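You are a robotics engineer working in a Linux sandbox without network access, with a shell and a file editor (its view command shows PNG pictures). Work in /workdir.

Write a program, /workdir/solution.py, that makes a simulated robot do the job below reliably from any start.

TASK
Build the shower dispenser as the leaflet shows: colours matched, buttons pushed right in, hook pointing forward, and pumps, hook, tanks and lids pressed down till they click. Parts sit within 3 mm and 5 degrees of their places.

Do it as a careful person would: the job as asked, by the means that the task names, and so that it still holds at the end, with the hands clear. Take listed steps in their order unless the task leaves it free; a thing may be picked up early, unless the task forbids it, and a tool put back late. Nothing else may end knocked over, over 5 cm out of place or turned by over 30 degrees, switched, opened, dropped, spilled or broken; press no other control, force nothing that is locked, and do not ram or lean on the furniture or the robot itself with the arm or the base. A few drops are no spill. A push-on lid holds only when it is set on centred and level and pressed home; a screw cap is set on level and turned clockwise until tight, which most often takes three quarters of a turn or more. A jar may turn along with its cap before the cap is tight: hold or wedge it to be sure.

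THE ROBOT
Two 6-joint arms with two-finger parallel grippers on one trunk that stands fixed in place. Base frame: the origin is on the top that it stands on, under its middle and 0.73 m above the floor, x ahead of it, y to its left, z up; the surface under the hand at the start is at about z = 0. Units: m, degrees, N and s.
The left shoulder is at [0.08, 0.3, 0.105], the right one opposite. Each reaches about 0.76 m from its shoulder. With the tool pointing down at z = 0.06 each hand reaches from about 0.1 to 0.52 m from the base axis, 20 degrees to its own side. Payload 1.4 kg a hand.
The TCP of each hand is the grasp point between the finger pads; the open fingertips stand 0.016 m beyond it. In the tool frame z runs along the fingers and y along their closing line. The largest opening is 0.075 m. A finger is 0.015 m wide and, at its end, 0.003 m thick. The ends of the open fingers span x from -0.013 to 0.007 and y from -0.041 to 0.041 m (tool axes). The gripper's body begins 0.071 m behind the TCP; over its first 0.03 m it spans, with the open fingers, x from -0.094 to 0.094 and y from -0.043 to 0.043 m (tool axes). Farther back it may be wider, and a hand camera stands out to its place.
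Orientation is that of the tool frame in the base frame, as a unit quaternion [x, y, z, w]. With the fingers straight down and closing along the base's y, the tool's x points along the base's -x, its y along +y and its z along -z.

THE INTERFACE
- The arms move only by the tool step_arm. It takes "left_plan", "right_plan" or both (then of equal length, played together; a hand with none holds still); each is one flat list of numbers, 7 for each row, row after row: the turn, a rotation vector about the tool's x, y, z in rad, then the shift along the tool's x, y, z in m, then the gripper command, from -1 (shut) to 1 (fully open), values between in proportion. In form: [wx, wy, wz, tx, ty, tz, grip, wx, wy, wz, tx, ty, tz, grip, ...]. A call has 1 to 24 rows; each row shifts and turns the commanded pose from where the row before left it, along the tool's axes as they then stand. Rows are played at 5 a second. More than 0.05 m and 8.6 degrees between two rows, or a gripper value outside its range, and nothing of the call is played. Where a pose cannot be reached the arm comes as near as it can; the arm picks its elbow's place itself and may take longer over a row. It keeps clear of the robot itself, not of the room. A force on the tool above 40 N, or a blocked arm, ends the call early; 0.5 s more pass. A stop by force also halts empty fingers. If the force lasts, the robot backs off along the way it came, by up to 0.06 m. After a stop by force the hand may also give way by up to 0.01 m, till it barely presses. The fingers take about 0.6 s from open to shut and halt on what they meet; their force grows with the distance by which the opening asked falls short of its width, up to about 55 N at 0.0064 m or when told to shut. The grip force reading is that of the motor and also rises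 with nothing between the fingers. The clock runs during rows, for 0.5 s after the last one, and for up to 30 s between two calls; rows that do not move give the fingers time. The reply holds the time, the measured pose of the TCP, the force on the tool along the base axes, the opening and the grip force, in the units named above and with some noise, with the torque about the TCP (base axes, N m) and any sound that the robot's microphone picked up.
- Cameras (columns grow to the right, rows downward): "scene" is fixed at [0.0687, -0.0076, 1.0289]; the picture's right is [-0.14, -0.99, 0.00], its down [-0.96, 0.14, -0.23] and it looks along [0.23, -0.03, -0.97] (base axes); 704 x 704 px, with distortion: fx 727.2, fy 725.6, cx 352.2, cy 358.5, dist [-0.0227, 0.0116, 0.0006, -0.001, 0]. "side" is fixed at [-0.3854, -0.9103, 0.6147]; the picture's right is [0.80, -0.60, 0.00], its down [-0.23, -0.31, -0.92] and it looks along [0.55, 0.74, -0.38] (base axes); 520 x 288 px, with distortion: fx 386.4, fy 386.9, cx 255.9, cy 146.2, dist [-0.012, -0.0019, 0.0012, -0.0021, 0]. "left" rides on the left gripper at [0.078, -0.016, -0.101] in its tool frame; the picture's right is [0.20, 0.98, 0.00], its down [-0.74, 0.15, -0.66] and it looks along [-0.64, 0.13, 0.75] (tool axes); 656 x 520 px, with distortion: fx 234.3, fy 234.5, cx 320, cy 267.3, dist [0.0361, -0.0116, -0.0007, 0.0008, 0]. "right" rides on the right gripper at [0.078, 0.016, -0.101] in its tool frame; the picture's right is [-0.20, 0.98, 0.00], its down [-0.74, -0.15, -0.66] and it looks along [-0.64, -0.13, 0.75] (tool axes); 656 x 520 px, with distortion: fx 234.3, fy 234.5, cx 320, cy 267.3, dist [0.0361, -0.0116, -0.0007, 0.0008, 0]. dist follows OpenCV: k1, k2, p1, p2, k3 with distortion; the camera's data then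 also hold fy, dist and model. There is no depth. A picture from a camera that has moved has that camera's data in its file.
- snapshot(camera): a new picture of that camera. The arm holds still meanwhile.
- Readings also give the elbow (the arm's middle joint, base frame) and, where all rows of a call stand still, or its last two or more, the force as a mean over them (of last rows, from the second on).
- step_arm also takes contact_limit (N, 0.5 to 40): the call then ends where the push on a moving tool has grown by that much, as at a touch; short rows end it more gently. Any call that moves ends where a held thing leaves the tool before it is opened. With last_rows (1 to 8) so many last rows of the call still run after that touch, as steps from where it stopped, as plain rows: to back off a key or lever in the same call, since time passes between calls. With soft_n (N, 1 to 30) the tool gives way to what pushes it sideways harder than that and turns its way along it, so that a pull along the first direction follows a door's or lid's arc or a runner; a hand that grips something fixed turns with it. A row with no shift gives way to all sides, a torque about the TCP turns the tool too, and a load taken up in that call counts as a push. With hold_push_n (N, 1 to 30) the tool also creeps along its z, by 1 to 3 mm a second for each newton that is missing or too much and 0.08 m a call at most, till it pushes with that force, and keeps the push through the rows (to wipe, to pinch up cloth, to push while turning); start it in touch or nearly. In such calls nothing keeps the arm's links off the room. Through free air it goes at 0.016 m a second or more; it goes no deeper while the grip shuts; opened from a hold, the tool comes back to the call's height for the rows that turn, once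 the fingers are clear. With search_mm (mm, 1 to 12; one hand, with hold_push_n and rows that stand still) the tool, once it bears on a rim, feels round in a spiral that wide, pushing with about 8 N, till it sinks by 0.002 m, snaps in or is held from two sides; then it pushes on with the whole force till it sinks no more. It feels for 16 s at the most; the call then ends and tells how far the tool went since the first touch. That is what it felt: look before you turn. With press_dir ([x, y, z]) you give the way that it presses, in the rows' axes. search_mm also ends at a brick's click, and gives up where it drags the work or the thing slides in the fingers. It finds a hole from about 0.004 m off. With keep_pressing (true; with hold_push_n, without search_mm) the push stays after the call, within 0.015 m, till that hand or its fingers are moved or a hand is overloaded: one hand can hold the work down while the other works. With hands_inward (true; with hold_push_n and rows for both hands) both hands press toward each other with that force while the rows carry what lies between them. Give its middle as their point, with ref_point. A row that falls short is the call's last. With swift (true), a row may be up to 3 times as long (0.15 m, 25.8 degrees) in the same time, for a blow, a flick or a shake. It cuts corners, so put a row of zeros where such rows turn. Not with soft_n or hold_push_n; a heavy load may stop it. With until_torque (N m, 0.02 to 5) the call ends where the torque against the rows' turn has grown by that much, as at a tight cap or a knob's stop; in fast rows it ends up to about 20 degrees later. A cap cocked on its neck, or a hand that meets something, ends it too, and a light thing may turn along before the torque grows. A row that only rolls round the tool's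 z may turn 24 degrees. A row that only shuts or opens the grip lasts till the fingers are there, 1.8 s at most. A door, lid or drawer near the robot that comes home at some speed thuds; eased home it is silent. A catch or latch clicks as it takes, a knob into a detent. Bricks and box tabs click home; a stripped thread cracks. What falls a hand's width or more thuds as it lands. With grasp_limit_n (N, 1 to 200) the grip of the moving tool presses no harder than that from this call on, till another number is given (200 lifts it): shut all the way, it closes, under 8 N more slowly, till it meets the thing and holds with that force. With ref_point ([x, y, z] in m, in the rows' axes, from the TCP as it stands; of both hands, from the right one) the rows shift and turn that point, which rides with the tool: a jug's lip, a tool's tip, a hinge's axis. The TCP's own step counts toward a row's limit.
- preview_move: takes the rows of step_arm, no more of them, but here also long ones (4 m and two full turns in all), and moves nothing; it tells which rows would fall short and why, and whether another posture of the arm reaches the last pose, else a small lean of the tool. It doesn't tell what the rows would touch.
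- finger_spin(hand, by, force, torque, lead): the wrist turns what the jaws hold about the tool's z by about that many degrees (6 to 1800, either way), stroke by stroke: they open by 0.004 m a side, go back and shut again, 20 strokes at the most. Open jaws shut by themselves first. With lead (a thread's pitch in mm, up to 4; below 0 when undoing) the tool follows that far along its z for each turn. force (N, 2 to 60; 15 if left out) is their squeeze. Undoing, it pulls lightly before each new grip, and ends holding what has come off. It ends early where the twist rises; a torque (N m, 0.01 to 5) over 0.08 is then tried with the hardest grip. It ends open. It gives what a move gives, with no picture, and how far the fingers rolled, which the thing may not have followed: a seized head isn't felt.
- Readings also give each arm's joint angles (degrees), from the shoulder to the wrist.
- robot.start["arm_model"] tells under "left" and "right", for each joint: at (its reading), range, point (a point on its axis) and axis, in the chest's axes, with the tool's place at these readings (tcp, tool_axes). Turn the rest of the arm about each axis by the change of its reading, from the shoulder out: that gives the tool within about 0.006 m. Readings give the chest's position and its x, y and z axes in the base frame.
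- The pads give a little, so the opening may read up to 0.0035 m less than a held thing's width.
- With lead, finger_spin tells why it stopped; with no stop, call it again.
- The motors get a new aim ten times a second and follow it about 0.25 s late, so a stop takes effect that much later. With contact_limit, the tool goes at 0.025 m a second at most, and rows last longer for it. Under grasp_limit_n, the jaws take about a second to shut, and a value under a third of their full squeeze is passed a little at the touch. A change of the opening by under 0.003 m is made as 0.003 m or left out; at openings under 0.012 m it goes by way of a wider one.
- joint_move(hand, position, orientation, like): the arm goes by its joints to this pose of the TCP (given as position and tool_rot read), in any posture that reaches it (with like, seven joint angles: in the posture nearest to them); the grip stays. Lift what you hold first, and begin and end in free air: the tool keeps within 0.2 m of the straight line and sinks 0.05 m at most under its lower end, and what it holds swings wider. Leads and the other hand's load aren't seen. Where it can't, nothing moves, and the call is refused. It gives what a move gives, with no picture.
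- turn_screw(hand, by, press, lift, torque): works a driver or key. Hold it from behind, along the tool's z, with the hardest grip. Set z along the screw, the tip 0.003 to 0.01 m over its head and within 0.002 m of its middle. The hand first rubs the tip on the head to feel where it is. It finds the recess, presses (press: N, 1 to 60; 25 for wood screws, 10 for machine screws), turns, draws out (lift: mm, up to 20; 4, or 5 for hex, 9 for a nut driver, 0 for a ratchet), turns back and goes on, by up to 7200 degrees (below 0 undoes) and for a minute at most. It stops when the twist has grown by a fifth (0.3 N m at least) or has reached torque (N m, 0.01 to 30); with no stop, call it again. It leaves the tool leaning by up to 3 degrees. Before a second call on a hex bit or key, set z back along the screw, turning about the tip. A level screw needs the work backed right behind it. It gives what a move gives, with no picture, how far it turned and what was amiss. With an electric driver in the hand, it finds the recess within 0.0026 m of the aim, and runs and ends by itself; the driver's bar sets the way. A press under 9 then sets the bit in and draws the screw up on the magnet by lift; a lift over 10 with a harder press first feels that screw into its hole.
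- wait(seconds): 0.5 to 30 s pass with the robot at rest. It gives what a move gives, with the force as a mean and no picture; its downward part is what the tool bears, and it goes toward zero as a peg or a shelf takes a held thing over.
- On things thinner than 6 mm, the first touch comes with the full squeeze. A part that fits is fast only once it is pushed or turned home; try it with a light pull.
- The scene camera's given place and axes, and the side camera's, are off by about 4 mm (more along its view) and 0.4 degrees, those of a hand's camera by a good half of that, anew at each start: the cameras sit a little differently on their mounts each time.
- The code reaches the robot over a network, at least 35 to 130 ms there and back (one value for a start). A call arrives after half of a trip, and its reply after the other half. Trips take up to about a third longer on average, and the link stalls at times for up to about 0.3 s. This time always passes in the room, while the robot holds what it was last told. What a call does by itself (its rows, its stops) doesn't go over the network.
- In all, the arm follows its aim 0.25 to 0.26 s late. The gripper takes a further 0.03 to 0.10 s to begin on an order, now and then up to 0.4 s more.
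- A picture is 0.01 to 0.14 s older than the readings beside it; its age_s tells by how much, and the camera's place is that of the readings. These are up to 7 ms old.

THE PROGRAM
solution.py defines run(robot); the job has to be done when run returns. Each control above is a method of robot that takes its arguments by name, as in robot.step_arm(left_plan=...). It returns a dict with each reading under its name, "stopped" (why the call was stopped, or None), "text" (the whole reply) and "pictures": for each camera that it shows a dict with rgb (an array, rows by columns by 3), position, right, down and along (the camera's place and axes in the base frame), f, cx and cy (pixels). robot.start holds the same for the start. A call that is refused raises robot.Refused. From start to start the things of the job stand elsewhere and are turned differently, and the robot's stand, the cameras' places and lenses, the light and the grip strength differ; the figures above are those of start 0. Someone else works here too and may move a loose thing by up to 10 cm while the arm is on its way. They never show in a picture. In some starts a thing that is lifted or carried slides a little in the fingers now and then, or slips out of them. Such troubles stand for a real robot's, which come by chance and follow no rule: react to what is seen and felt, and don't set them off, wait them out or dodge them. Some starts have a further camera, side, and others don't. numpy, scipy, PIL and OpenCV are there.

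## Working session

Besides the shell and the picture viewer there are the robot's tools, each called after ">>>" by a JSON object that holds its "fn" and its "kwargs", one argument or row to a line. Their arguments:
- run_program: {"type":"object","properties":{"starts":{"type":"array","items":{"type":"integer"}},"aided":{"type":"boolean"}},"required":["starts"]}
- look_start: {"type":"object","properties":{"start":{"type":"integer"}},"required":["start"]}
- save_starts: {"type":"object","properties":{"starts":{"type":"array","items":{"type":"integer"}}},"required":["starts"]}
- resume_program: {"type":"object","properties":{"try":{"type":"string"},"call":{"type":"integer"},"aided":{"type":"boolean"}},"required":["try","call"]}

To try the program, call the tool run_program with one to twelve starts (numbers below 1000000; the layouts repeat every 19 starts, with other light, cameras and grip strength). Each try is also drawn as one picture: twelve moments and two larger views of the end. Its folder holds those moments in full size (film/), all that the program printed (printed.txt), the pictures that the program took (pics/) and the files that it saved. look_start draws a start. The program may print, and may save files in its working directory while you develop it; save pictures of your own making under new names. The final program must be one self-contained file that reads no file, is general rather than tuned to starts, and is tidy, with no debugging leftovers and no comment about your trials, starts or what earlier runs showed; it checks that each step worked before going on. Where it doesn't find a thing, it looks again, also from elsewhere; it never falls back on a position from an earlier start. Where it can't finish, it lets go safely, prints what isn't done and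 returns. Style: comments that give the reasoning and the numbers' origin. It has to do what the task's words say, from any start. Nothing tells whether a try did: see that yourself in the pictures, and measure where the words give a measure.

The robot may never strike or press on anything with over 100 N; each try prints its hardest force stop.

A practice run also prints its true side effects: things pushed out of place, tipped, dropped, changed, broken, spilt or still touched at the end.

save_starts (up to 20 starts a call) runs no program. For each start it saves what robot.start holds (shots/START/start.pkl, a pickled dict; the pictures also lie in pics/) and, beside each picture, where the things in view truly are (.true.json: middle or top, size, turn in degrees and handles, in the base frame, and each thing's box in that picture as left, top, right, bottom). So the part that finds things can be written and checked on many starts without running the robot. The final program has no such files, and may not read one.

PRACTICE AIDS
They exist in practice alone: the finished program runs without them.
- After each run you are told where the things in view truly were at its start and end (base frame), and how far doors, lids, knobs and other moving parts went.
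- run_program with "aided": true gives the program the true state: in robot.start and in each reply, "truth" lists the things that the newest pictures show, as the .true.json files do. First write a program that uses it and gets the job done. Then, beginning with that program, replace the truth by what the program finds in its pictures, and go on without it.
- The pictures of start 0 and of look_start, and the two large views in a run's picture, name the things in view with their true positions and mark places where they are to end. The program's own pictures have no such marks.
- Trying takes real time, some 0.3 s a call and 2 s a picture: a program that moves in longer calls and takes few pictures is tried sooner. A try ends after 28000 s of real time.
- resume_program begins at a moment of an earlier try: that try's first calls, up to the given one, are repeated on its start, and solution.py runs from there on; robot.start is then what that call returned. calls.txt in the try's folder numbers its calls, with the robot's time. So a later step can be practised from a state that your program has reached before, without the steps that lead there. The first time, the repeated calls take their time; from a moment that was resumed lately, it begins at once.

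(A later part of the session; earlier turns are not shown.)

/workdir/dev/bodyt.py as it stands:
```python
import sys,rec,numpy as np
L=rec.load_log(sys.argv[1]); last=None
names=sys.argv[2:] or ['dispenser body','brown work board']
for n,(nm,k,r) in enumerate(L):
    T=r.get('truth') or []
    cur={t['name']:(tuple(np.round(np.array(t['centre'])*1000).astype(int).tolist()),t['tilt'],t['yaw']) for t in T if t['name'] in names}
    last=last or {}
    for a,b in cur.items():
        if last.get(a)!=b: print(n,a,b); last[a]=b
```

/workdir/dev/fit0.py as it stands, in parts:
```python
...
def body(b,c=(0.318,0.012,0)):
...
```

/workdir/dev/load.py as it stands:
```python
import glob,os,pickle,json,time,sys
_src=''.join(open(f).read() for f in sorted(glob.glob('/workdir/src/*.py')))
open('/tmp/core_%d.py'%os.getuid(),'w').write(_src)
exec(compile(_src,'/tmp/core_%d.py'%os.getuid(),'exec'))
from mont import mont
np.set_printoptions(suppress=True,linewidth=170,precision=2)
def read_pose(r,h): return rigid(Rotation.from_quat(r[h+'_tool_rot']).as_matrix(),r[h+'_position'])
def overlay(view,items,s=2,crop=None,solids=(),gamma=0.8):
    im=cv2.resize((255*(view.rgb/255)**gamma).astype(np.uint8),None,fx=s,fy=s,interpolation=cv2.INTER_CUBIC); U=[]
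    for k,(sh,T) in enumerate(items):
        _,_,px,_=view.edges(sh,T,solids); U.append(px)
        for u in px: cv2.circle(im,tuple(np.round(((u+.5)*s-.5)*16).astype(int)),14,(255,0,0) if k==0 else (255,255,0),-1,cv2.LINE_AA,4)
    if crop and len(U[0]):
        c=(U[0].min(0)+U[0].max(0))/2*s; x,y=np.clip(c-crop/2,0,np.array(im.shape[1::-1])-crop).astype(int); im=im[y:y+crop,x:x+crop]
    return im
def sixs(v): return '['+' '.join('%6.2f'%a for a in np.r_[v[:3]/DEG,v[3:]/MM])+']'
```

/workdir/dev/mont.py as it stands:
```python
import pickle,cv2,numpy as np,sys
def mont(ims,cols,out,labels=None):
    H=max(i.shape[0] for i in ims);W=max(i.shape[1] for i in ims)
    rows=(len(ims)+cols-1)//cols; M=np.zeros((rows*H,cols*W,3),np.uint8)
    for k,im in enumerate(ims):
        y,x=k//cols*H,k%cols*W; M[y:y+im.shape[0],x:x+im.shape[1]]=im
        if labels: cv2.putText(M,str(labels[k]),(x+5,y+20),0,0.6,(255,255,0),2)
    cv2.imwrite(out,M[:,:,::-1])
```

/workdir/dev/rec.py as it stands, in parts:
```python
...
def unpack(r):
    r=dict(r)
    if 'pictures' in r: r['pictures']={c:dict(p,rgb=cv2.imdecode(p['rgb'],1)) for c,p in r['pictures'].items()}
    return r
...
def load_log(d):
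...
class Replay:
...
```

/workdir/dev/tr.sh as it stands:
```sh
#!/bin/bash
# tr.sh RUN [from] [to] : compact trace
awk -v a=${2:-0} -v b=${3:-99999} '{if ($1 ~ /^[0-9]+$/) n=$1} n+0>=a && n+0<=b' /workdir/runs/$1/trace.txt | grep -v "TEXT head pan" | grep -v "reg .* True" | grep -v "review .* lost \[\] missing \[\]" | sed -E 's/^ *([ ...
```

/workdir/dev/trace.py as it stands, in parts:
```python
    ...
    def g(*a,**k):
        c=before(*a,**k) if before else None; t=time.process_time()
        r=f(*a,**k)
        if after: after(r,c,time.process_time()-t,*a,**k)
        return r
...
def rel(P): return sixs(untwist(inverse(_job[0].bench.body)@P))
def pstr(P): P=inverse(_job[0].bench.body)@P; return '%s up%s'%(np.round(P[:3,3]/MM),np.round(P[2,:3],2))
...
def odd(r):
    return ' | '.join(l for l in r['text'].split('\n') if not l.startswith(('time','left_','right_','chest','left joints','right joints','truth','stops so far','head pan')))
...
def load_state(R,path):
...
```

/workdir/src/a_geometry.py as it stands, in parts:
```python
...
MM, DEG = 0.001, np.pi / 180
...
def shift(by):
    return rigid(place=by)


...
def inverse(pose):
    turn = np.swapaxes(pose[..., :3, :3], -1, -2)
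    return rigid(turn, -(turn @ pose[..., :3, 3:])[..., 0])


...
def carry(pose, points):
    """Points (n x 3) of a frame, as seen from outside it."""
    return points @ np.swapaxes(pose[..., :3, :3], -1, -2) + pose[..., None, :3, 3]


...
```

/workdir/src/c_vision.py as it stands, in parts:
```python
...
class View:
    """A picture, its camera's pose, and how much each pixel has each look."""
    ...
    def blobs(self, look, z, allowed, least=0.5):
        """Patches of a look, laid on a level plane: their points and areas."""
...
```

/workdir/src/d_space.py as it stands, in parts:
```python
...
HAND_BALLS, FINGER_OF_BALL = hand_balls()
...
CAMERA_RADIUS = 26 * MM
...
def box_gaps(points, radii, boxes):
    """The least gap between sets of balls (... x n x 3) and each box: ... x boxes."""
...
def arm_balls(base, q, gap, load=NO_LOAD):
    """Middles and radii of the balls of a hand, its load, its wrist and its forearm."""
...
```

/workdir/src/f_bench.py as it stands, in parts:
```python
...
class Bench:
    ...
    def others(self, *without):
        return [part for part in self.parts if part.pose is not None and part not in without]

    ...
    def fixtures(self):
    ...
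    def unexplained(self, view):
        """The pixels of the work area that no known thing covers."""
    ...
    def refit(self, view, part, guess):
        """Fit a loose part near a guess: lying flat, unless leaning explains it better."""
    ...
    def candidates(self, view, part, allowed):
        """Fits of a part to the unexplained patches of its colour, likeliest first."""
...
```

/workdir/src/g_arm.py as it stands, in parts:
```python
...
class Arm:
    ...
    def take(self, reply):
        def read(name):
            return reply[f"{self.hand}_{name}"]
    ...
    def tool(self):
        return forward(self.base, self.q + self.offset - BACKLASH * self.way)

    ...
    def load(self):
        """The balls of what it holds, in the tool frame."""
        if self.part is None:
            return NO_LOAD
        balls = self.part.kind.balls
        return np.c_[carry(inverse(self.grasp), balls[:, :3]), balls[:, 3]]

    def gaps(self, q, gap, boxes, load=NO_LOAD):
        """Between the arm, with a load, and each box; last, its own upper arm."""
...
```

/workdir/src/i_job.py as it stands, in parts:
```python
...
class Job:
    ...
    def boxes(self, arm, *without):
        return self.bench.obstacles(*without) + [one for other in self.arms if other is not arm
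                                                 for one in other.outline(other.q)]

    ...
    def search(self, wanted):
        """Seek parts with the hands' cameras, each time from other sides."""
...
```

```bash
cd /workdir/dev; ./tr.sh 022_start70 598 632 | grep -v settle | cut -c1-130; echo ...; ./tr.sh 022_start70 728 737 | cut -c1-130; python3 bodyt.py ../runs/022_start70 "blue shampoo tank" | tail -12 | tr '\n' ';'
```

```text
599 hand 0.94/44 [-0.04 -0.12 0.16 0.20 -0.02 -0.11] gap 53.3
599 true [9 78 169] tilt 0 yaw -180.0, est-true [-0.9 -0.6 0.1]
599 gate [-0.05 -0.09 -0.08 0.61 0.36 0.09]
600 glide [0.68 0.18 3.16] F [0.4 0 3.6]
601 bear 4 [0.88 1.15 2.06] F [-1 -0.6 0.8] lag 3.0
602 bear 7 [0.76 1.74 1.05] F [-1.5 -0.8 5] lag 4.7
604 hand 0.92/44 [-0.05 0.88 -0.11 -0.08 -0.19 -0.11] gap 53.3
604 true [8 77 164] tilt 1 yaw -180.0, est-true [-0.1 0.3 0.3]
604 sink False [0.37 0.29 2.31]
605 glide [-0.41 0.86 1.21] F [-0.7 0.8 -2.5]
607 hand 0.94/44 [-0.04 0.17 -0.01 -0.06 0.10 0.10] gap 53.3
607 true [9 77 166] tilt 1 yaw -180.0, est-true [-1.1 0.2 0.8]
607 gate [-0.28 0.60 -0.06 0.42 0.15 -2.16]
608 glide [-0.44 0.33 3.09] F [2.8 1 1.8]
609 bear 4 [0.78 2.2 1.79] F [-1.7 -0.8 0.8] lag 2.7
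611 hand 0.91/44 [0.02 -0.20 -0.01 0.11 0.02 -0.06] gap 53.3
611 true [8 78 165] tilt 1 yaw 180.0, est-true [-0.8 -0.2 0.2]
611 sink False [-0.28 0.76 3.16]
612 glide [-1.68 -0.3 1.59] F [-3.4 -0.2 -2]
615 hand 0.92/44 [-0.04 0.15 -0.08 -0.31 0.05 0.28] gap 53.3
615 true [10 80 168] tilt 1 yaw -179.0, est-true [-0.8 -0.2 -0.1]
618 hand 0.94/44 [-0.05 -0.01 0.03 0.09 0.01 -0.08] gap 53.3
618 true [8 77 169] tilt 1 yaw -180.0, est-true [-0.5 0.1 -0.1]
618 gate [-0.10 -0.15 -0.08 0.08 -0.83 -0.14]
619 glide [0.15 -0.25 2.24] F [0.2 -1.3 2.4]
620 bear 4 [0.65 1.02 1.54] F [-0.7 -2 2.9] lag 3.0
622 hand 0.93/44 [0.02 0.01 -0.13 0.05 -0.00 -0.06] gap 53.3
622 true [8 78 165] tilt 1 yaw 179.0, est-true [-0.7 -0.1 -0.2]
622 sink False [-0.22 0.93 2.82]
623 glide [-0.7 -0.71 1.94] F [-3.7 0.8 -2.2]
627 hand 0.90/44 [-0.08 -0.34 0.21 0.19 -0.01 -0.04] gap 53.3
627 true [9 77 172] tilt 1 yaw -180.0, est-true [-1.3 -0.7 0.7]
627 gate [0.42 -0.18 -0.01 1.00 0.35 3.73]
628 glide [0.96 -0.96 4.42] F [5.1 1.7 6]
629 bear 4 [1.13 1.9 2.51] F [-1 -0.2 1.7] lag 2.7
630 bear 7 [1.18 2.62 1.61] F [-0.4 -1.4 7.2] lag 4.4
632 hand 0.93/44 [-0.05 0.09 0.02 -0.09 -0.04 0.04] gap 53.3
632 true [8 78 165] tilt 1 yaw -180.0, est-true [-0.6 -0.2 0.5]
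632 sink False [-0.13 0.8 3.48]
...
728 glide [0.99 0.27 0.43] F [-0.2 -0.1 1.7]
729 fingers 0.0 -> 53.3 57.8
730 glide [4.17 0.55 7.62] F [0.8 0 -2.7]
731 hand 0.72/52 [0.02 -11.10 -0.52 -0.45 0.04 -1.63] gap 53.3
731 true [105 -332 64] tilt 0 yaw -93.0, est-true [0.7 0.2 1.6]
731 place stage [0 -200 21] up[0 0 1] lean 19
733 hand 0.74/51 [0.24 8.37 0.16 1.06 0.18 2.57] gap 53.3
733 true [-3 -203 57] tilt 12 yaw -31.0, est-true [-1.1 1.3 -1.5]
733 place SEAT4 [8 13 162] up[0 0 1] lean 27
736 TROUBLE the right arm is held up 
737 hand 0.80/51 [-0.11 -0.22 0.12 0.09 -0.03 0.04] gap 53.3
737 true [7 13 181] tilt 5 yaw -1.0, est-true [-0.6 -0.2 -0.5]
737 place stage [0 -200 21] up[0 0 1] lean 27
564 blue shampoo tank ((325, 89, 109), 0, 89.0);565 blue shampoo tank ((325, 89, 110), 0, 89.0);576 blue shampoo tank ((325, 89, 109), 0, 89.0);578 blue shampoo tank ((325, 89, 110), 0, 89.0);686 blue shampoo tank ((325, 89, 109), 0, 89.0);687 blue shampoo tank ((325, 89, 110), 0, 89.0);698 blue shampoo tank ((325, 89, 109), 0, 89.0);699 blue shampoo tank ((325, 89, 110), 0, 89.0);729 blue shampoo tank ((325, 89, 109), 0, 89.0);730 blue shampoo tank ((325, 89, 110), 0, 89.0);742 blue shampoo tank ((325, 89, 109), 0, 89.0);743 blue shampoo tank ((325, 89, 110), 0, 89.0);
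```

```bash
cd /workdir/dev; cat > t58.py <<'E'
import glob,re,sys
for f in sorted(glob.glob('../runs/02[012]_*/trace.txt')):
    if 'start75' in f: continue
    part=None;out=[];cur=None;last=''
    for l in open(f):
        m=re.search(r' pick (\w+ \w+|hook|pump) ',l)
        if m: part=m.group(1)
        if part and sys.argv[1] in part:
            if 'place SEAT' in l: out.append('| L'+l.split('lean')[1].strip()+':')
            if 'heard: snap' in l: out.append('*')
            m=re.search(r'sink (\w+) \[(.*)\]',l)
            if m: out.append('%s%.1f'%(m.group(1)[0],float(m.group(2).split()[2])))
            m=re.search(r'measure ([-\d.]+)',l)
            if m: out.append('m'+m.group(1))
    print(f.split('/')[2][4:],' '.join(out)[:260])
E
python3 t58.py lid
```

```text
start20 | L30: T1.0 m0.8 * | L29: T-1.0 m0.7 * | L28: T1.5 m3.6 * m-1.6 m-1.0 m-0.9
start24 | L20: T-0.2 m1.2 * | L28: T0.4 m1.2 * | L30: T0.2 m1.1 * m-0.4 m0.0 m0.2
start31 | L30: T2.0 m-0.1 * | L29: F2.6 T0.3 m1.8 * | L27: T-0.5 m1.3 * m-1.2 m-0.2 m1.4
start35 
start57 | L30: T-0.1 m1.6 * | L28: T-1.1 m1.1 * | L28: T-0.4 m1.7 * m1.0 m1.1 m0.2
start59 | L30: T0.1 m1.5 * | L27: T0.3 m1.0 * | L27: T-0.0 m2.5 * m0.5 m0.5 m-0.3
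start60 | L40: T0.1 m1.5 * | L27: T-0.1 m1.2 * | L38: T0.6 m1.3 * m0.7 m0.4 m0.8
start61 
start63 | L30: T0.0 m1.0 * | L29: F3.1 T0.6 m0.8 * | L28: T1.6 m1.0 * m0.8 m1.0 m0.2
start64 | L40: T1.4 m1.4 * | L27: T0.6 m1.3 * | L30: T-0.3 m1.5 * m0.3 m0.5 m-0.0
start58 
start65 | L40: T1.1 m2.1 * | L28: T0.2 m1.7 * | L30: F2.8 T-0.0 m1.4 * m0.7 m0.8 m2.0 m2.5 m-0.5
start66 | L30: T-0.5 m0.7 * | L30: T0.9 m0.9 * | L28: T-0.1 m1.0 * m0.8 m0.7 m0.3
start67 | L40: T1.5 m1.4 * | L30: T0.4 m1.5 * | L28: T-0.7 m1.4 * m0.2 m0.3 m1.0
start68 | L30: F3.0 T-0.7 * m-0.4 m-1.0 m-1.0 m-1.0 m-0.5 m-2.0 m12.6 m-1.0 m0.2 m0.3 m-0.1 m0.3 m1.8 * | L30: F2.5 T-0.4 m1.3 * | L27: T-0.1 m1.6 * m0.4 m0.2 m-0.3
start70 | L30: F2.3 F3.2 F2.8 F3.5 F4.5 F4.4 F3.5 F3.5 F3.9 | L27: T1.0 m1.8 * | L27: | L30: F2.1 F2.9 T1.1 m1.1 * | L27: F2.7 T1.6 m1.2 * m0.6 m0.3 m0.2
start71 | L30: T-0.0 m1.2 * | L30: T1.1 m1.1 * | L28: T1.6 m0.9 * m0.6 m0.9 m-0.1
start72 | L40: T0.7 m2.1 * | L28: T0.7 m1.4 * | L29: T-0.2 m1.8 * m0.7 m0.9 m0.2
start73 | L31: T0.2 m1.0 * | L19: F2.0 F2.4 T1.9 m0.8 * | L20: T-0.6 m1.6 * m0.5 m0.6 m0.3
start74 | L30: T-0.1 m1.3 * | L27: T0.0 m1.4 * | L28: T-0.3 m1.9 * m0.4 m0.3 m0.1
start80 
```

```bash
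cd /workdir/dev; cat > t59.py <<'E'
"""t59.py RUN n0 n1 hand : what the arm was near to, by its own model, at the readings of these calls"""
from load import *
import rec,load,glob
exec(open('trace.py').read(),vars(load)); from load import *; from load import _tr,_job
d,n0,n1,hand=sys.argv[1],int(sys.argv[2]),int(sys.argv[3]),sys.argv[4]
R=rec.Replay(d); L=rec.load_log(d)
f=max((f for f in glob.glob(d+'/st/*.pkl') if int(f.split('_')[-1][:-4])<=n0),key=lambda f:int(f.split('_')[-1][:-4]))
job=load_state(R,f); arm=[a for a in job.arms if a.hand==hand][0]; b=job.bench
names=['table','board','body','plate','jig','jig','leaflet']+['pole']*3+['stand']*4+['cloth']*len(b.clutter)+[p.name for p in b.others() for _ in p.boxes()]+['other']*3+['own']
print(f)
for n in range(n0,n1+1):
    nm,k,r=L[n]
    if hand+'_position' not in r: continue
    arm.take(r); g=arm.gaps(arm.q,arm.gap,job.boxes(arm),arm.load()); o=np.argsort(g)[:3]
    print(n,nm,len(k.get(hand+'_plan',[]))//7,np.round(arm.q/DEG,1),np.round(carry(inverse(b.body),arm.tool()[None,:3,3])[0]/MM),arm.force,r[hand+'_torque'],[(names[i],round(g[i]/MM)) for i in o],odd(r)[:120])
E
python3 t59.py ../runs/022_start70 734 736 right; python3 t59.py ../runs/022_start66 421 426 right; ./tr.sh 022_start66 415 426 | cut -c1-150; ./tr.sh 022_start58 207 213 | cut -c1-150;  python3 t59.py ../runs/022_start58 209 213 right
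```

```text
../runs/022_start70/st/look_732.pkl
734 step_arm 24 [ 46.9  28.5  51.3  82.4 -18.7 -41.4] [  7.  11. 201.] [2.2 1.7 2.9] [0.02, 0.02, 0.01] [('pink tank', 10), ('green lid', 13), ('blue tank', 20)] 
735 step_arm 2 [ 47.   28.4  51.4  82.3 -18.6 -41.3] [  7.  11. 201.] [0.9 0.6 1. ] [0.02, -0.02, 0.06] [('pink tank', 10), ('green lid', 13), ('blue tank', 20)] 
736 joint_move 0 [ 46.8  28.6  51.7  82.3 -18.8 -41.4] [  7.  10. 199.] [-2.1 -3.3 -3.2] [0.04, -0.05, 0.04] [('pink tank', 8), ('green lid', 11), ('green tank', 18)] 
../runs/022_start66/st/look_421.pkl
421 step_arm 11 [ 31.7  38.   72.5  64.7 -39.2  94.4] [103. -10. 102.] [-6.2 -2.   0.9] [0.0, 0.02, 0.02] [('plate', 24), ('blue tank', 34), ('leaflet', 40)] 
423 step_arm 9 [ 32.3  41.3  78.1  55.8 -38.   93. ] [103.  -8.  51.] [-1.3 -1.7  2.9] [0.07, 0.05, -0.01] [('board', 7), ('blue tank', 8), ('leaflet', 14)] 
424 step_arm 5 [ 32.5  41.8  78.7  53.8 -37.8  93. ] [104.  -5.  44.] [ 0.4 -0.9  2.6] [0.06, 0.02, 0.01] [('board', 0), ('leaflet', 9), ('blue tank', 11)] the right forearm leant on something, up to 7 N
425 step_arm 5 [ 32.6  41.8  79.4  53.  -37.6  93. ] [104.  -6.  41.] [1.6 0.6 2.8] [0.0, -0.03, -0.03] [('board', -3), ('leaflet', 8), ('table', 9)] the right forearm leant on something, up to 5 N
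426 step_arm 12 [ 32.5  38.8  72.3  63.6 -37.5  92.6] [102.  -7.  93.] [ 1.2 -0.1 -2.3] [0.05, -0.04, 0.0] [('plate', 21), ('blue tank', 31), ('leaflet', 36)] 
415 settle x2 0.7 [-0.23 0.11 0.21 0.03 0.60 -0.45]
416 glide [-0.48 1.15 1.01] F [-0.5 -2.3 1.7]
417 fingers 0.0 -> 23.0 50.4
418 glide [-1.15 -3.87 -1.22] F [1.3 0.7 -2.8]
419 hand 0.61/21 [0.03 0.59 -0.13 0.23 -0.07 0.01] gap 23.0
419 true [-92 -188 56] tilt 90 yaw 86.0, est-true [1.5 0.9 -0.2]
419 place stage [100 0 34] up[0 0 1] lean 40
422 hand 0.68/51 [-0.57 2.02 0.73 -0.36 -0.07 0.90] gap 23.0
422 true [89 -8 103] tilt 1 yaw -60.0, est-true [-0.7 0.3 -2]
423 glide [1.75 -0.91 6.72] F [-1.3 -1.7 2.9]
424 TEXT the right forearm leant on something, up to 7 N
424 glide [3.2 1.58 9.81] F [0.4 -0.9 2.6]
425 TEXT the right forearm leant on something, up to 5 N
425 fingers 31.0 -> 31.1 0.0
426 glide [-2.6 -2.46 -3.99] F [1.2 -0.1 -2.3]
426 pick hook [100 0 34] up[0 0 1] cost 1.4 right lean 20 w16 true [87 -4 36] tilt 0 yaw -79.0, est-true [2.2 -2.2 -0.5]
208 hand 0.74/111 [0.15 0.02 0.05 -0.00 -0.08 0.04] gap 53.2
208 true [-50 196 99] tilt 91 yaw 42.0, est-true [2.2 1.3 -0.1]
209 glide [-0.57 -0.74 12.53] F [2.8 2.6 7.9]
210 glide [-0.18 0.14 22.42] F [1.4 2 10.4]
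213 glide [-1.35 -1.82 -1.5] F [-2.7 -6.3 -3.1]
213 TROUBLE the right arm is held up 
../runs/022_start58/st/look_207.pkl
209 step_arm 8 [64.7 37.  71.3 43.5  1.4  3.9] [-51. 206.  71.] [2.8 2.6 7.9] [-0.47, 0.29, 0.03] [('board', 17), ('green button', 21), ('table', 29)] 
210 step_arm 5 [64.7 36.8 71.7 42.7  1.4  4. ] [-50. 207.  71.] [ 1.4  2.  10.4] [-0.56, 0.4, -0.03] [('board', 16), ('green button', 20), ('table', 28)] 
211 joint_move 0 [64.6 36.6 71.9 42.6  1.4  4. ] [-49. 206.  72.] [-1.8 -3.3  0.1] [-0.15, 0.1, -0.02] [('board', 18), ('green button', 21), ('table', 30)] 
212 step_arm 3 [64.6 36.6 71.7 42.7  1.4  3.9] [-49. 206.  72.] [-1.1 -1.   0.8] [-0.09, 0.11, 0.03] [('board', 18), ('green button', 22), ('table', 30)] 
213 step_arm 9 [64.6 37.8 61.  53.9  1.3  3.9] [-51. 204. 109.] [-2.7 -6.3 -3.1] [0.06, -0.03, 0.01] [('green tank', 39), ('body', 42), ('green button', 47)] 
```

```bash
cd /workdir/dev; python3 - <<'E'
from load import *
import rec,load,glob
exec(open('trace.py').read(),vars(load)); from load import *; from load import _tr,_job
d='../runs/022_start70'; L=rec.load_log(d); R=rec.Replay(d)
job=load_state(R,d+'/st/look_736.pkl'); arm=job.arms[1]; print('wanted',arm.shunned[-1]/DEG,'q',arm.q/DEG, arm.offset/DEG)
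print(L[734][2]['text'][-600:])
d='../runs/022_start66'; L=rec.load_log(d); R=rec.Replay(d)
job=load_state(R,d+'/st/look_421.pkl'); arm=job.arms[1]; arm.take(L[424][2]); b=job.bench
P,r=arm_balls(arm.base,arm.q+arm.offset,arm.gap,np.array([[*arm.mount[:3,3],CAMERA_RADIUS]])); 
g=box_gaps(P[:,None],r[:,None],[b.fixtures()[4]])[:,0]; o=np.argsort(g)[:5]; print(len(HAND_BALLS),len(g),o,g[o]/MM, rel(b.leaflet))
print([ (t['name'],t['centre'],t['size'],t['yaw']) for t in R.start['truth'] if 'leaf' in t['name'] or 'body' == t['name'][-4:]])
d='../runs/022_start58'; L=rec.load_log(d); R=rec.Replay(d)
job=load_state(R,d+'/st/look_207.pkl'); b=job.bench
B=np.array([t for t in R.start['truth'] if t['name']=='dispenser body'][0]['centre'])*[1,1,0]
seen={}
for n in range(209):
    for t in L[n][2].get('truth') or []:
        if 'pump' not in t['name']: seen[t['name']]=(np.round((t['centre']-B)/MM),t['tilt'],t['yaw'])
for k,v in seen.items(): print(k,v,[pstr(p.pose) if p.pose is not None else None for p in b.parts if p.colour and k.startswith(p.colour) and k.endswith(p.kind.name)])
E
```

```text
wanted [ 46.55  25.93  54.76  79.69 -18.85 -41.82] q [ 46.84  28.56  51.67  82.31 -18.75 -41.42] [-0.39 -0.19 -0.03 -0.51  0.25  1.98]
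ap: 0.0749
left_grip_force: 0.1
left_joint angles: [-100.0, -9.7, 0.0, 73.2, 76.1, 90.4, -0.2]
left_elbow: [0.0641, 0.2761, 0.365]
right_position: [0.3273, 0.0233, 0.2]
right_tool_rot: [0.697, -0.682, -0.168, -0.145]
right_wrist_force: [2.2, 1.7, 2.9]
right_torque: [0.02, 0.02, 0.01]
right_finger_gap: 0.0533
right_grip_force: 58.1
right_joint angles: [46.9, 28.5, 0.0, 51.3, 82.4, 71.3, -41.4]
right_elbow: [0.1601, -0.1928, 0.3369]
right joints allow a turn about the tool's z of: [160.0, -70.0]
chest position: [0.0, 0.0001, 0.1048]
chest axes: [[1.0, 0.0, 0.0], [0.0, 1.0, 0.0], [0.0, 0.0, 1.0]]
67 75 [52 68 55 51 44] [ 9.25 13.66 26.71 28.09 35.28] [-0.25 30.51  0.85 182.41 12.50  0.13]
[('dispenser leaflet', [0.545, 0.074, 0.133], [0.42, 0.193, 0.265], -89.0), ('dispenser body', [0.268, 0.062, 0.057], [0.222, 0.081, 0.09], -90.0)]Traceback (most recent call last):
  File "<stdin>", line 18, in <module>
KeyError: 'tilt'
```

```bash
cd /workdir/dev; python3 - <<'E'
from load import *
import rec,load,glob
exec(open('trace.py').read(),vars(load)); from load import *; from load import _tr,_job
d='../runs/022_start58'; L=rec.load_log(d); R=rec.Replay(d)
job=load_state(R,d+'/st/look_207.pkl'); b=job.bench
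B=np.array([t for t in R.start['truth'] if t['name']=='dispenser body'][0]['centre'])*[1,1,0]
last={}
for n in range(211):
    for t in L[n][2].get('truth') or []:
        if t['name'].startswith('pink') and 'tilt' in t:
            v=(np.round((t['centre']-B)/MM).tolist(),t['tilt'],t['yaw'])
            if last.get(t['name'])!=v: print(n,t['name'],v); last[t['name']]=v
print([(p.name,pstr(p.pose) if p.pose is not None else None) for p in b.parts if p.colour=='pink'])
E
grep "review\|look_at" ../runs/022_start58/trace.txt | head -24 | cut -c1-120
```

```text
0 pink push button ([-100.0, 151.0, 23.0], 0, -90.0)
0 pink conditioner tank ([137.0, 317.0, 39.0], 90, -35.0)
0 pink tank lid ([34.0, -369.0, 16.0], 14, -162.0)
80 pink conditioner tank ([137.0, 317.0, 39.0], 90, -40.0)
81 pink conditioner tank ([137.0, 317.0, 39.0], 90, -35.0)
91 pink conditioner tank ([137.0, 317.0, 39.0], 90, 42.0)
92 pink conditioner tank ([137.0, 317.0, 39.0], 90, -36.0)
100 pink conditioner tank ([137.0, 317.0, 39.0], 90, -42.0)
100 pink tank lid ([34.0, -369.0, 15.0], 14, -162.0)
101 pink conditioner tank ([137.0, 317.0, 39.0], 90, -36.0)
101 pink tank lid ([34.0, -369.0, 16.0], 14, -162.0)
102 pink push button ([-100.0, 151.0, 22.0], 0, -90.0)
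102 pink conditioner tank ([137.0, 317.0, 38.0], 90, -35.0)
102 pink tank lid ([34.0, -369.0, 15.0], 14, -162.0)
103 pink push button ([-100.0, 151.0, 23.0], 0, -90.0)
103 pink conditioner tank ([137.0, 317.0, 39.0], 90, -35.0)
104 pink tank lid ([34.0, -369.0, 16.0], 14, -162.0)
113 pink conditioner tank ([137.0, 317.0, 39.0], 90, -34.0)
113 pink tank lid ([34.0, -369.0, 15.0], 14, -162.0)
114 pink tank lid ([34.0, -369.0, 15.0], 13, -162.0)
115 pink tank lid ([34.0, -369.0, 16.0], 14, -162.0)
116 pink conditioner tank ([137.0, 317.0, 39.0], 90, -35.0)
126 pink conditioner tank ([137.0, 317.0, 39.0], 90, -33.0)
126 pink tank lid ([34.0, -369.0, 15.0], 14, -162.0)
127 pink conditioner tank ([137.0, 317.0, 39.0], 90, -35.0)
127 pink tank lid ([34.0, -369.0, 16.0], 14, -162.0)
133 pink conditioner tank ([137.0, 317.0, 39.0], 90, -39.0)
133 pink tank lid ([34.0, -369.0, 15.0], 14, -162.0)
134 pink conditioner tank ([137.0, 317.0, 39.0], 90, -35.0)
134 pink tank lid ([34.0, -370.0, 16.0], 14, -162.0)
144 pink tank lid ([34.0, -370.0, 16.0], 14, -163.0)
151 pink conditioner tank ([137.0, 317.0, 39.0], 90, 34.0)
155 pink conditioner tank ([137.0, 317.0, 39.0], 90, -34.0)
156 pink conditioner tank ([137.0, 317.0, 39.0], 90, -33.0)
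156 pink tank lid ([34.0, -370.0, 15.0], 14, -163.0)
157 pink conditioner tank ([137.0, 317.0, 39.0], 90, -34.0)
158 pink tank lid ([34.0, -370.0, 16.0], 14, -163.0)
159 pink conditioner tank ([137.0, 317.0, 39.0], 90, -35.0)
164 pink conditioner tank ([137.0, 317.0, 39.0], 90, -34.0)
164 pink tank lid ([34.0, -370.0, 15.0], 14, -163.0)
167 pink conditioner tank ([137.0, 317.0, 39.0], 90, -29.0)
168 pink conditioner tank ([137.0, 317.0, 39.0], 90, -33.0)
168 pink tank lid ([34.0, -370.0, 16.0], 14, -163.0)
169 pink conditioner tank ([137.0, 317.0, 39.0], 90, -35.0)
185 pink tank lid ([34.0, -370.0, 15.0], 14, -163.0)
186 pink tank lid ([34.0, -370.0, 16.0], 14, -163.0)
191 pink conditioner tank ([137.0, 317.0, 39.0], 90, 16.0)
192 pink conditioner tank ([137.0, 317.0, 39.0], 90, -15.0)
192 pink tank lid ([34.0, -370.0, 15.0], 14, -163.0)
193 pink conditioner tank ([137.0, 317.0, 39.0], 90, -35.0)
193 pink tank lid ([34.0, -370.0, 16.0], 14, -163.0)
203 pink conditioner tank ([137.0, 317.0, 39.0], 90, -34.0)
203 pink tank lid ([34.0, -370.0, 15.0], 14, -163.0)
204 pink conditioner tank ([137.0, 317.0, 39.0], 90, -35.0)
204 pink tank lid ([34.0, -370.0, 16.0], 14, -163.0)
209 pink push button ([-100.0, 151.0, 22.0], 1, -90.0)
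209 pink conditioner tank ([137.0, 317.0, 38.0], 90, -42.0)
209 pink tank lid ([34.0, -370.0, 15.0], 13, -163.0)
210 pink push button ([-99.0, 152.0, 22.0], 1, -90.0)
210 pink conditioner tank ([137.0, 317.0, 38.0], 90, -45.0)
[('pink button', '[128. 304.  30.] up[ 0. -1. -0.]'), ('pink tank', None), ('pink lid', '[  34. -370.   15.] up[0.07 0.23 0.97]')]
  36  108.2   review False lost [] missing ['pink tank'] 10.2s
  36  108.2  look_at [65. -0. 25.]
  39  128.0   review True lost [] missing ['pink tank'] 0.1s
  39  128.0  look_at [  65. -150.   25.]
  44  144.4   review True lost [] missing ['pink tank'] 0.1s
  44  144.4  look_at [-80.   0.  25.]
  49  159.8   review True lost [] missing ['pink tank'] 1.3s
  49  159.8  look_at [ 65. 150.  25.]
  51  165.0   review True lost [] missing ['pink tank'] 1.0s
  51  165.0  look_at [ 65. 300.  25.]
  53  171.3   review True lost [] missing ['pink tank'] 1.2s
  53  171.3  look_at [ -80. -300.   25.]
  55  180.1  look_at [  65. -300.   25.]
  58  186.9   review True lost [] missing ['pink tank'] 0.6s
  58  186.9  look_at [ -80. -150.   25.]
  60  194.4  look_at [-80. 300.  25.]
  60  194.4  look_at [-80. 150.  25.]
  63  201.4   review True lost [] missing ['pink tank'] 1.1s
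  66  209.7   review False lost [] missing ['pink tank'] 1.1s
  69  221.1   review True lost [] missing ['pink tank'] 0.4s
  87  273.9   review True lost [] missing ['pink tank'] 0.2s
 120  348.0   review False lost [] missing ['pink tank'] 1.1s
 123  359.3   review True lost [] missing ['pink tank'] 0.2s
 140  409.3   review True lost [] missing ['pink tank'] 0.2s
```

```bash
cd /workdir/dev; cat load.py mont.py | head -50; python3 - <<'E'
from load import *
import rec,load,glob
exec(open('trace.py').read(),vars(load)); from load import *; from load import _tr,_job
d='../runs/022_start58'; L=rec.load_log(d); R=rec.Replay(d)
job=load_state(R,d+'/st/look_38.pkl'); b=job.bench
pic=L[36][2]['pictures']['scene']; v=View(pic,job.scene)
im=overlay(v,[(p.shape,p.pose) for p in b.others()],1.5,gamma=0.8)
for p in b.parts:
    if p.colour=='pink': p.pose=None
tank=[p for p in b.parts if p.name=='pink tank'][0]
for f in b.candidates(v,tank,b.unexplained(v))[:4]: print(pstr(f.pose),f.score,f.count, b.refit(v,tank,f.pose).score)
cv2.imwrite('../v/a.png',im[:700])
E
```

```text
import glob,os,pickle,json,time,sys
_src=''.join(open(f).read() for f in sorted(glob.glob('/workdir/src/*.py')))
open('/tmp/core_%d.py'%os.getuid(),'w').write(_src)
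exec(compile(_src,'/tmp/core_%d.py'%os.getuid(),'exec'))
from mont import mont
np.set_printoptions(suppress=True,linewidth=170,precision=2)
def read_pose(r,h): return rigid(Rotation.from_quat(r[h+'_tool_rot']).as_matrix(),r[h+'_position'])
def overlay(view,items,s=2,crop=None,solids=(),gamma=0.8):
    im=cv2.resize((255*(view.rgb/255)**gamma).astype(np.uint8),None,fx=s,fy=s,interpolation=cv2.INTER_CUBIC); U=[]
    for k,(sh,T) in enumerate(items):
        _,_,px,_=view.edges(sh,T,solids); U.append(px)
        for u in px: cv2.circle(im,tuple(np.round(((u+.5)*s-.5)*16).astype(int)),14,(255,0,0) if k==0 else (255,255,0),-1,cv2.LINE_AA,4)
    if crop and len(U[0]):
        c=(U[0].min(0)+U[0].max(0))/2*s; x,y=np.clip(c-crop/2,0,np.array(im.shape[1::-1])-crop).astype(int); im=im[y:y+crop,x:x+crop]
    return im
def sixs(v): return '['+' '.join('%6.2f'%a for a in np.r_[v[:3]/DEG,v[3:]/MM])+']'
import pickle,cv2,numpy as np,sys
def mont(ims,cols,out,labels=None):
    H=max(i.shape[0] for i in ims);W=max(i.shape[1] for i in ims)
    rows=(len(ims)+cols-1)//cols; M=np.zeros((rows*H,cols*W,3),np.uint8)
    for k,im in enumerate(ims):
        y,x=k//cols*H,k%cols*W; M[y:y+im.shape[0],x:x+im.shape[1]]=im
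        if labels: cv2.putText(M,str(labels[k]),(x+5,y+20),0,0.6,(255,255,0),2)
    cv2.imwrite(out,M[:,:,::-1])Traceback (most recent call last):
  File "<stdin>", line 6, in <module>
  File "/tmp/core_1000.py", line 399, in __init__
    red, green, blue = np.log(cv2.GaussianBlur(self.rgb, (0, 0), 0.7) + 8).transpose(2, 0, 1)
                       ~~~~~~~~~~~~~~~~~~~~~~~~~~~~~~~~~~~~~~~~~~~~~~~~~~~~~~~~~~~~~^^^^^^^^^
ValueError: axes don't match array
```

View /workdir/v/a.png

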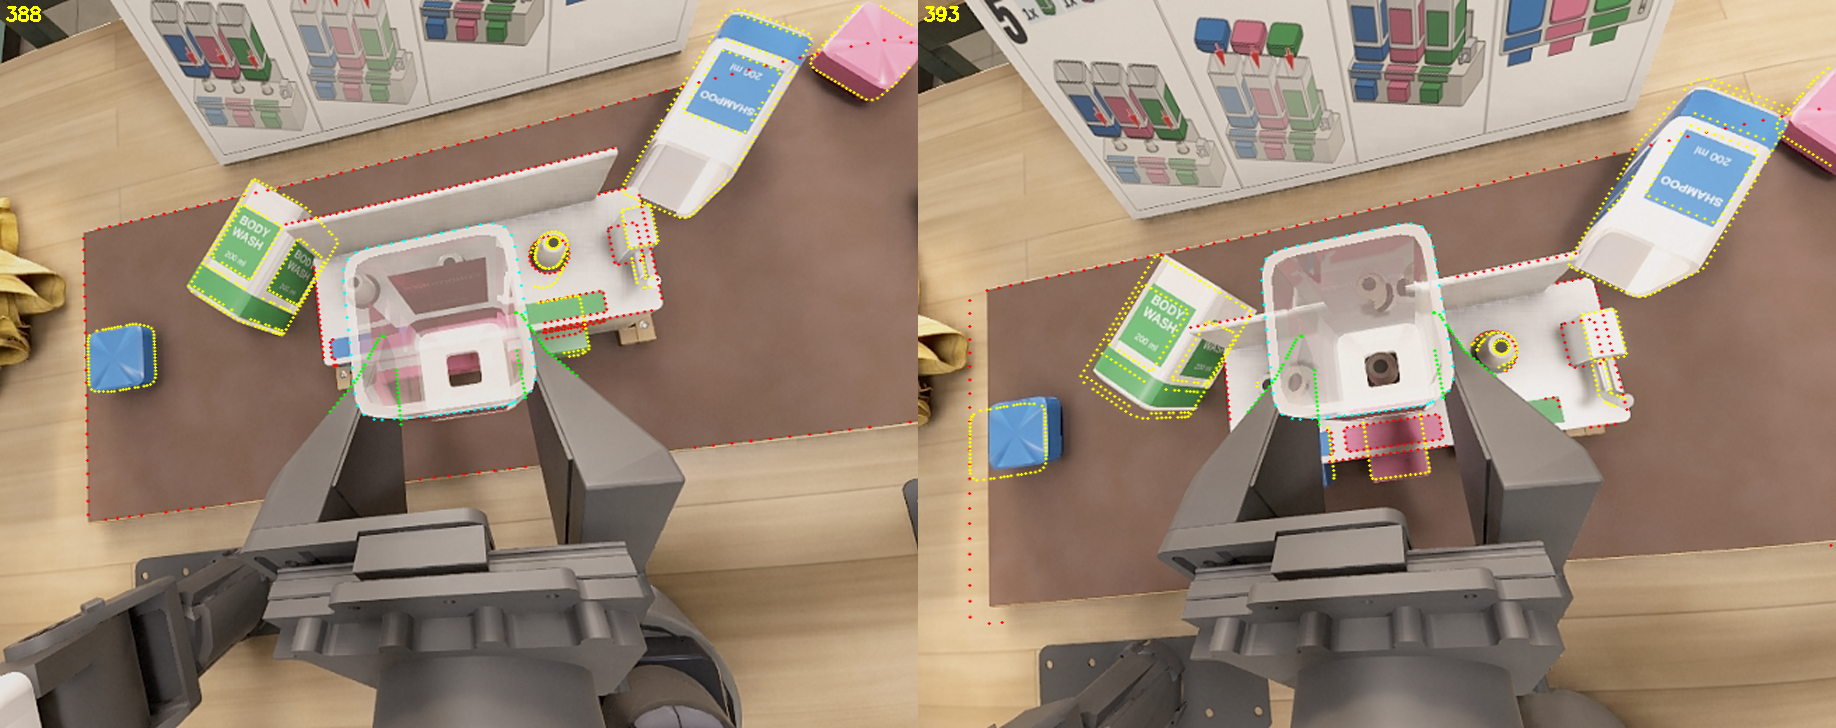

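```bash
cd /workdir/dev; cat rec.py | head -60; cat >> load.py <<'E'
def tracing():
    """call as: exec(tracing())"""
    return "import rec,load,glob\nexec(open('/workdir/dev/trace.py').read(),vars(load))\nfrom load import *\nfrom load import _tr,_job"
E
```

```text
"""dev wrapper: records every call, and can replay them."""
import pickle,cv2,numpy as np,os,time
def pack(r):
    r=dict(r)
    if 'pictures' in r: r['pictures']={c:dict(p,rgb=cv2.imencode('.png',p['rgb'],[cv2.IMWRITE_PNG_COMPRESSION,1])[1]) for c,p in r['pictures'].items()}
    return r
def unpack(r):
    r=dict(r)
    if 'pictures' in r: r['pictures']={c:dict(p,rgb=cv2.imdecode(p['rgb'],1)) for c,p in r['pictures'].items()}
    return r
class Rec:
    def __init__(s,robot,n0=0):
        s.robot=robot; s.start=robot.start; s.Refused=robot.Refused; s.f=open('log.pkl','wb'); s.n=n0; s.last=robot.start; s.truth=robot.start.get('truth'); s.time=0; s.k_=0
        s.put(('start',{'n0':n0},pack(robot.start)))
    def put(s,x):
        if s.f.tell()>25e6: s.k=getattr(s,'k_',0)+1; s.k_=s.k; s.f.close(); s.f=open('log%d.pkl'%s.k,'wb')
        pickle.dump(x,s.f); s.f.flush()
    def __getattr__(s,name):
        if name.startswith('__'): raise AttributeError(name)
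        def call(**k):
            r=getattr(s.robot,name)(**k); s.n+=1; s.put((name,k,pack(r)))
            if 'left_position' in r: s.last=r; s.time=r['time']
            if r.get('truth'): s.truth=r['truth']
            return r
        return call
def load_log(d):
    L=[]
    for k in range(99):
        p=os.path.join(d,'log%s.pkl'%(k or ''))
        if not os.path.exists(p): break
        f=open(p,'rb')
        while True:
            try: L.append(pickle.load(f))
            except Exception: break
    return L
class End(BaseException): pass
class Replay:
    class Refused(Exception): pass
    def __init__(s,d,n=0,stop=None):
        s.L=load_log(d); s.start=unpack(s.L[0][2]); s.n0=s.L[0][1].get('n0',0); s.n=s.n0; s.stop=stop or len(s.L)-1+s.n0; s.last=s.start; s.truth=s.start.get('truth'); s.time=0
    def __getattr__(s,name):
        if name.startswith('__'): raise AttributeError(name)
        def call(**k):
            if s.n>=s.stop: raise End('end')
            s.n+=1; nm,kk,r=s.L[s.n-s.n0]
            if nm!=name or set(k)!=set(kk): raise End(f'call {s.n} differs: {nm} {list(kk)} vs {name} {list(k)}')
            if 'left_position' in r: s.last=r; s.time=r['time']
            if r.get('truth'): s.truth=r['truth']
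            return unpack(r)
        return call
```

```bash
cd /workdir/dev; python3 - <<'E'
from load import *
exec(tracing())
d='../runs/022_start58'; L=rec.load_log(d); R=rec.Replay(d)
job=load_state(R,d+'/st/look_38.pkl'); b=job.bench
pic=rec.unpack(L[36][2])['pictures']['scene']; v=View(pic,job.scene)
im=overlay(v,[(p.shape,p.pose) for p in b.others()],1.5,gamma=0.8)
for p in b.parts:
    if p.colour=='pink': p.pose=None
for nm in ('pink tank','pink button'):
  tank=[p for p in b.parts if p.name==nm][0]
  for f in b.candidates(v,tank,b.unexplained(v))[:5]: print(nm,pstr(f.pose),'%.2f'%f.score,f.count, '%.2f'%b.refit(v,tank,f.pose).score)
cv2.imwrite('../v/a.png',im[230:750,:,::-1])
E
```

```text
pink tank [-64. 110.  60.] up[0. 0. 1.] 0.11 52 0.11
pink tank [-66. 111.  60.] up[0. 0. 1.] 0.08 52 0.09
pink tank [-64. 110.  60.] up[-0.  0. -1.] 0.06 52 0.11
pink tank [-66. 111.  60.] up[-0.  0. -1.] 0.03 52 0.09
pink tank [  41. -373.   48.] up[-0. -0.  1.] 0.15 127 0.15
pink button [  48. -365.   18.] up[ 0. -1.  0.] 0.44 59 0.49
pink button [128. 304.  30.] up[ 0. -1. -0.] 0.43 63 0.48
pink button [  26. -369.   11.] up[-0. -0.  1.] 0.42 69 0.51
pink button [128. 303.  30.] up[ 0. -1. -0.] 0.43 63 0.48
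pink button [  26. -368.   11.] up[ 0. -0.  1.] 0.42 69 0.44
```

View /workdir/v/a.png

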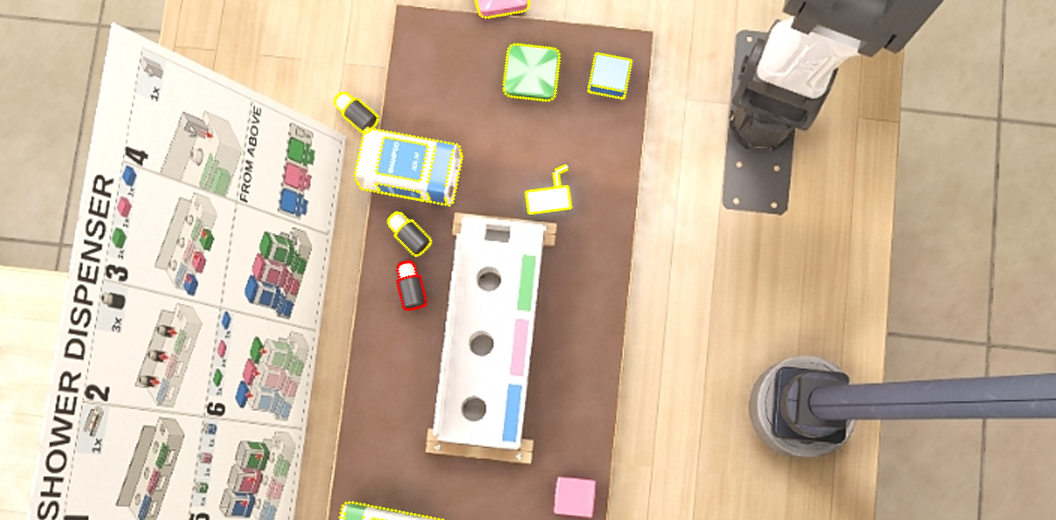

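```bash
cd /workdir/dev; python3 - <<'E'
from load import *
exec(tracing())
d='../runs/022_start58'; L=rec.load_log(d); R=rec.Replay(d)
job=load_state(R,d+'/st/look_38.pkl'); b=job.bench
pic=rec.unpack(L[36][2])['pictures']['scene']; v=View(pic,job.scene)
for p in b.parts:
    if p.colour=='pink': p.pose=None
al=b.unexplained(v)
for pts,area in v.blobs('pink',0.03,al): print(np.round(carry(inverse(b.body),pts).mean(0)/MM),round(area/MM**2))
m=np.dstack([np.clip(v.looks[1],0,1)*255,al*80,al*80]).astype(np.uint8)
for x,y in ((383,484),(208,604),(325,385),(345,345),(430,345)): c=v.rgb[y,x]; l=np.log(c+8); print(c,l[0]-l[1],l[2]-l[1])
bt=[p for p in b.parts if p.name=='pink button'][0]
f=b.refit(v,bt,b.body@shift(np.array([-100,151,23])*MM)); print(f.score,f.count)
mont([cv2.resize(a[440:700,130:450],None,fx=2,fy=2) for a in (pic['rgb'],m)],2,'../v/a.png')
E
```

```text
[101. 340.  30.] 336
[144. 298.  30.] 22
[116. 301.  30.] 393
[-99. 151.  30.] 1693
[  33. -363.   30.] 2748
[255. 177. 207.] 0.35179806 0.1502819
[253. 237. 246.] 0.063261986 0.03607607
[114. 103.  90.] 0.09449053 -0.12456274
[244. 255. 242.] -0.042725086 -0.050693035
[255. 226. 189.] 0.11683273 -0.17211771
0.5452413990782095 52
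```

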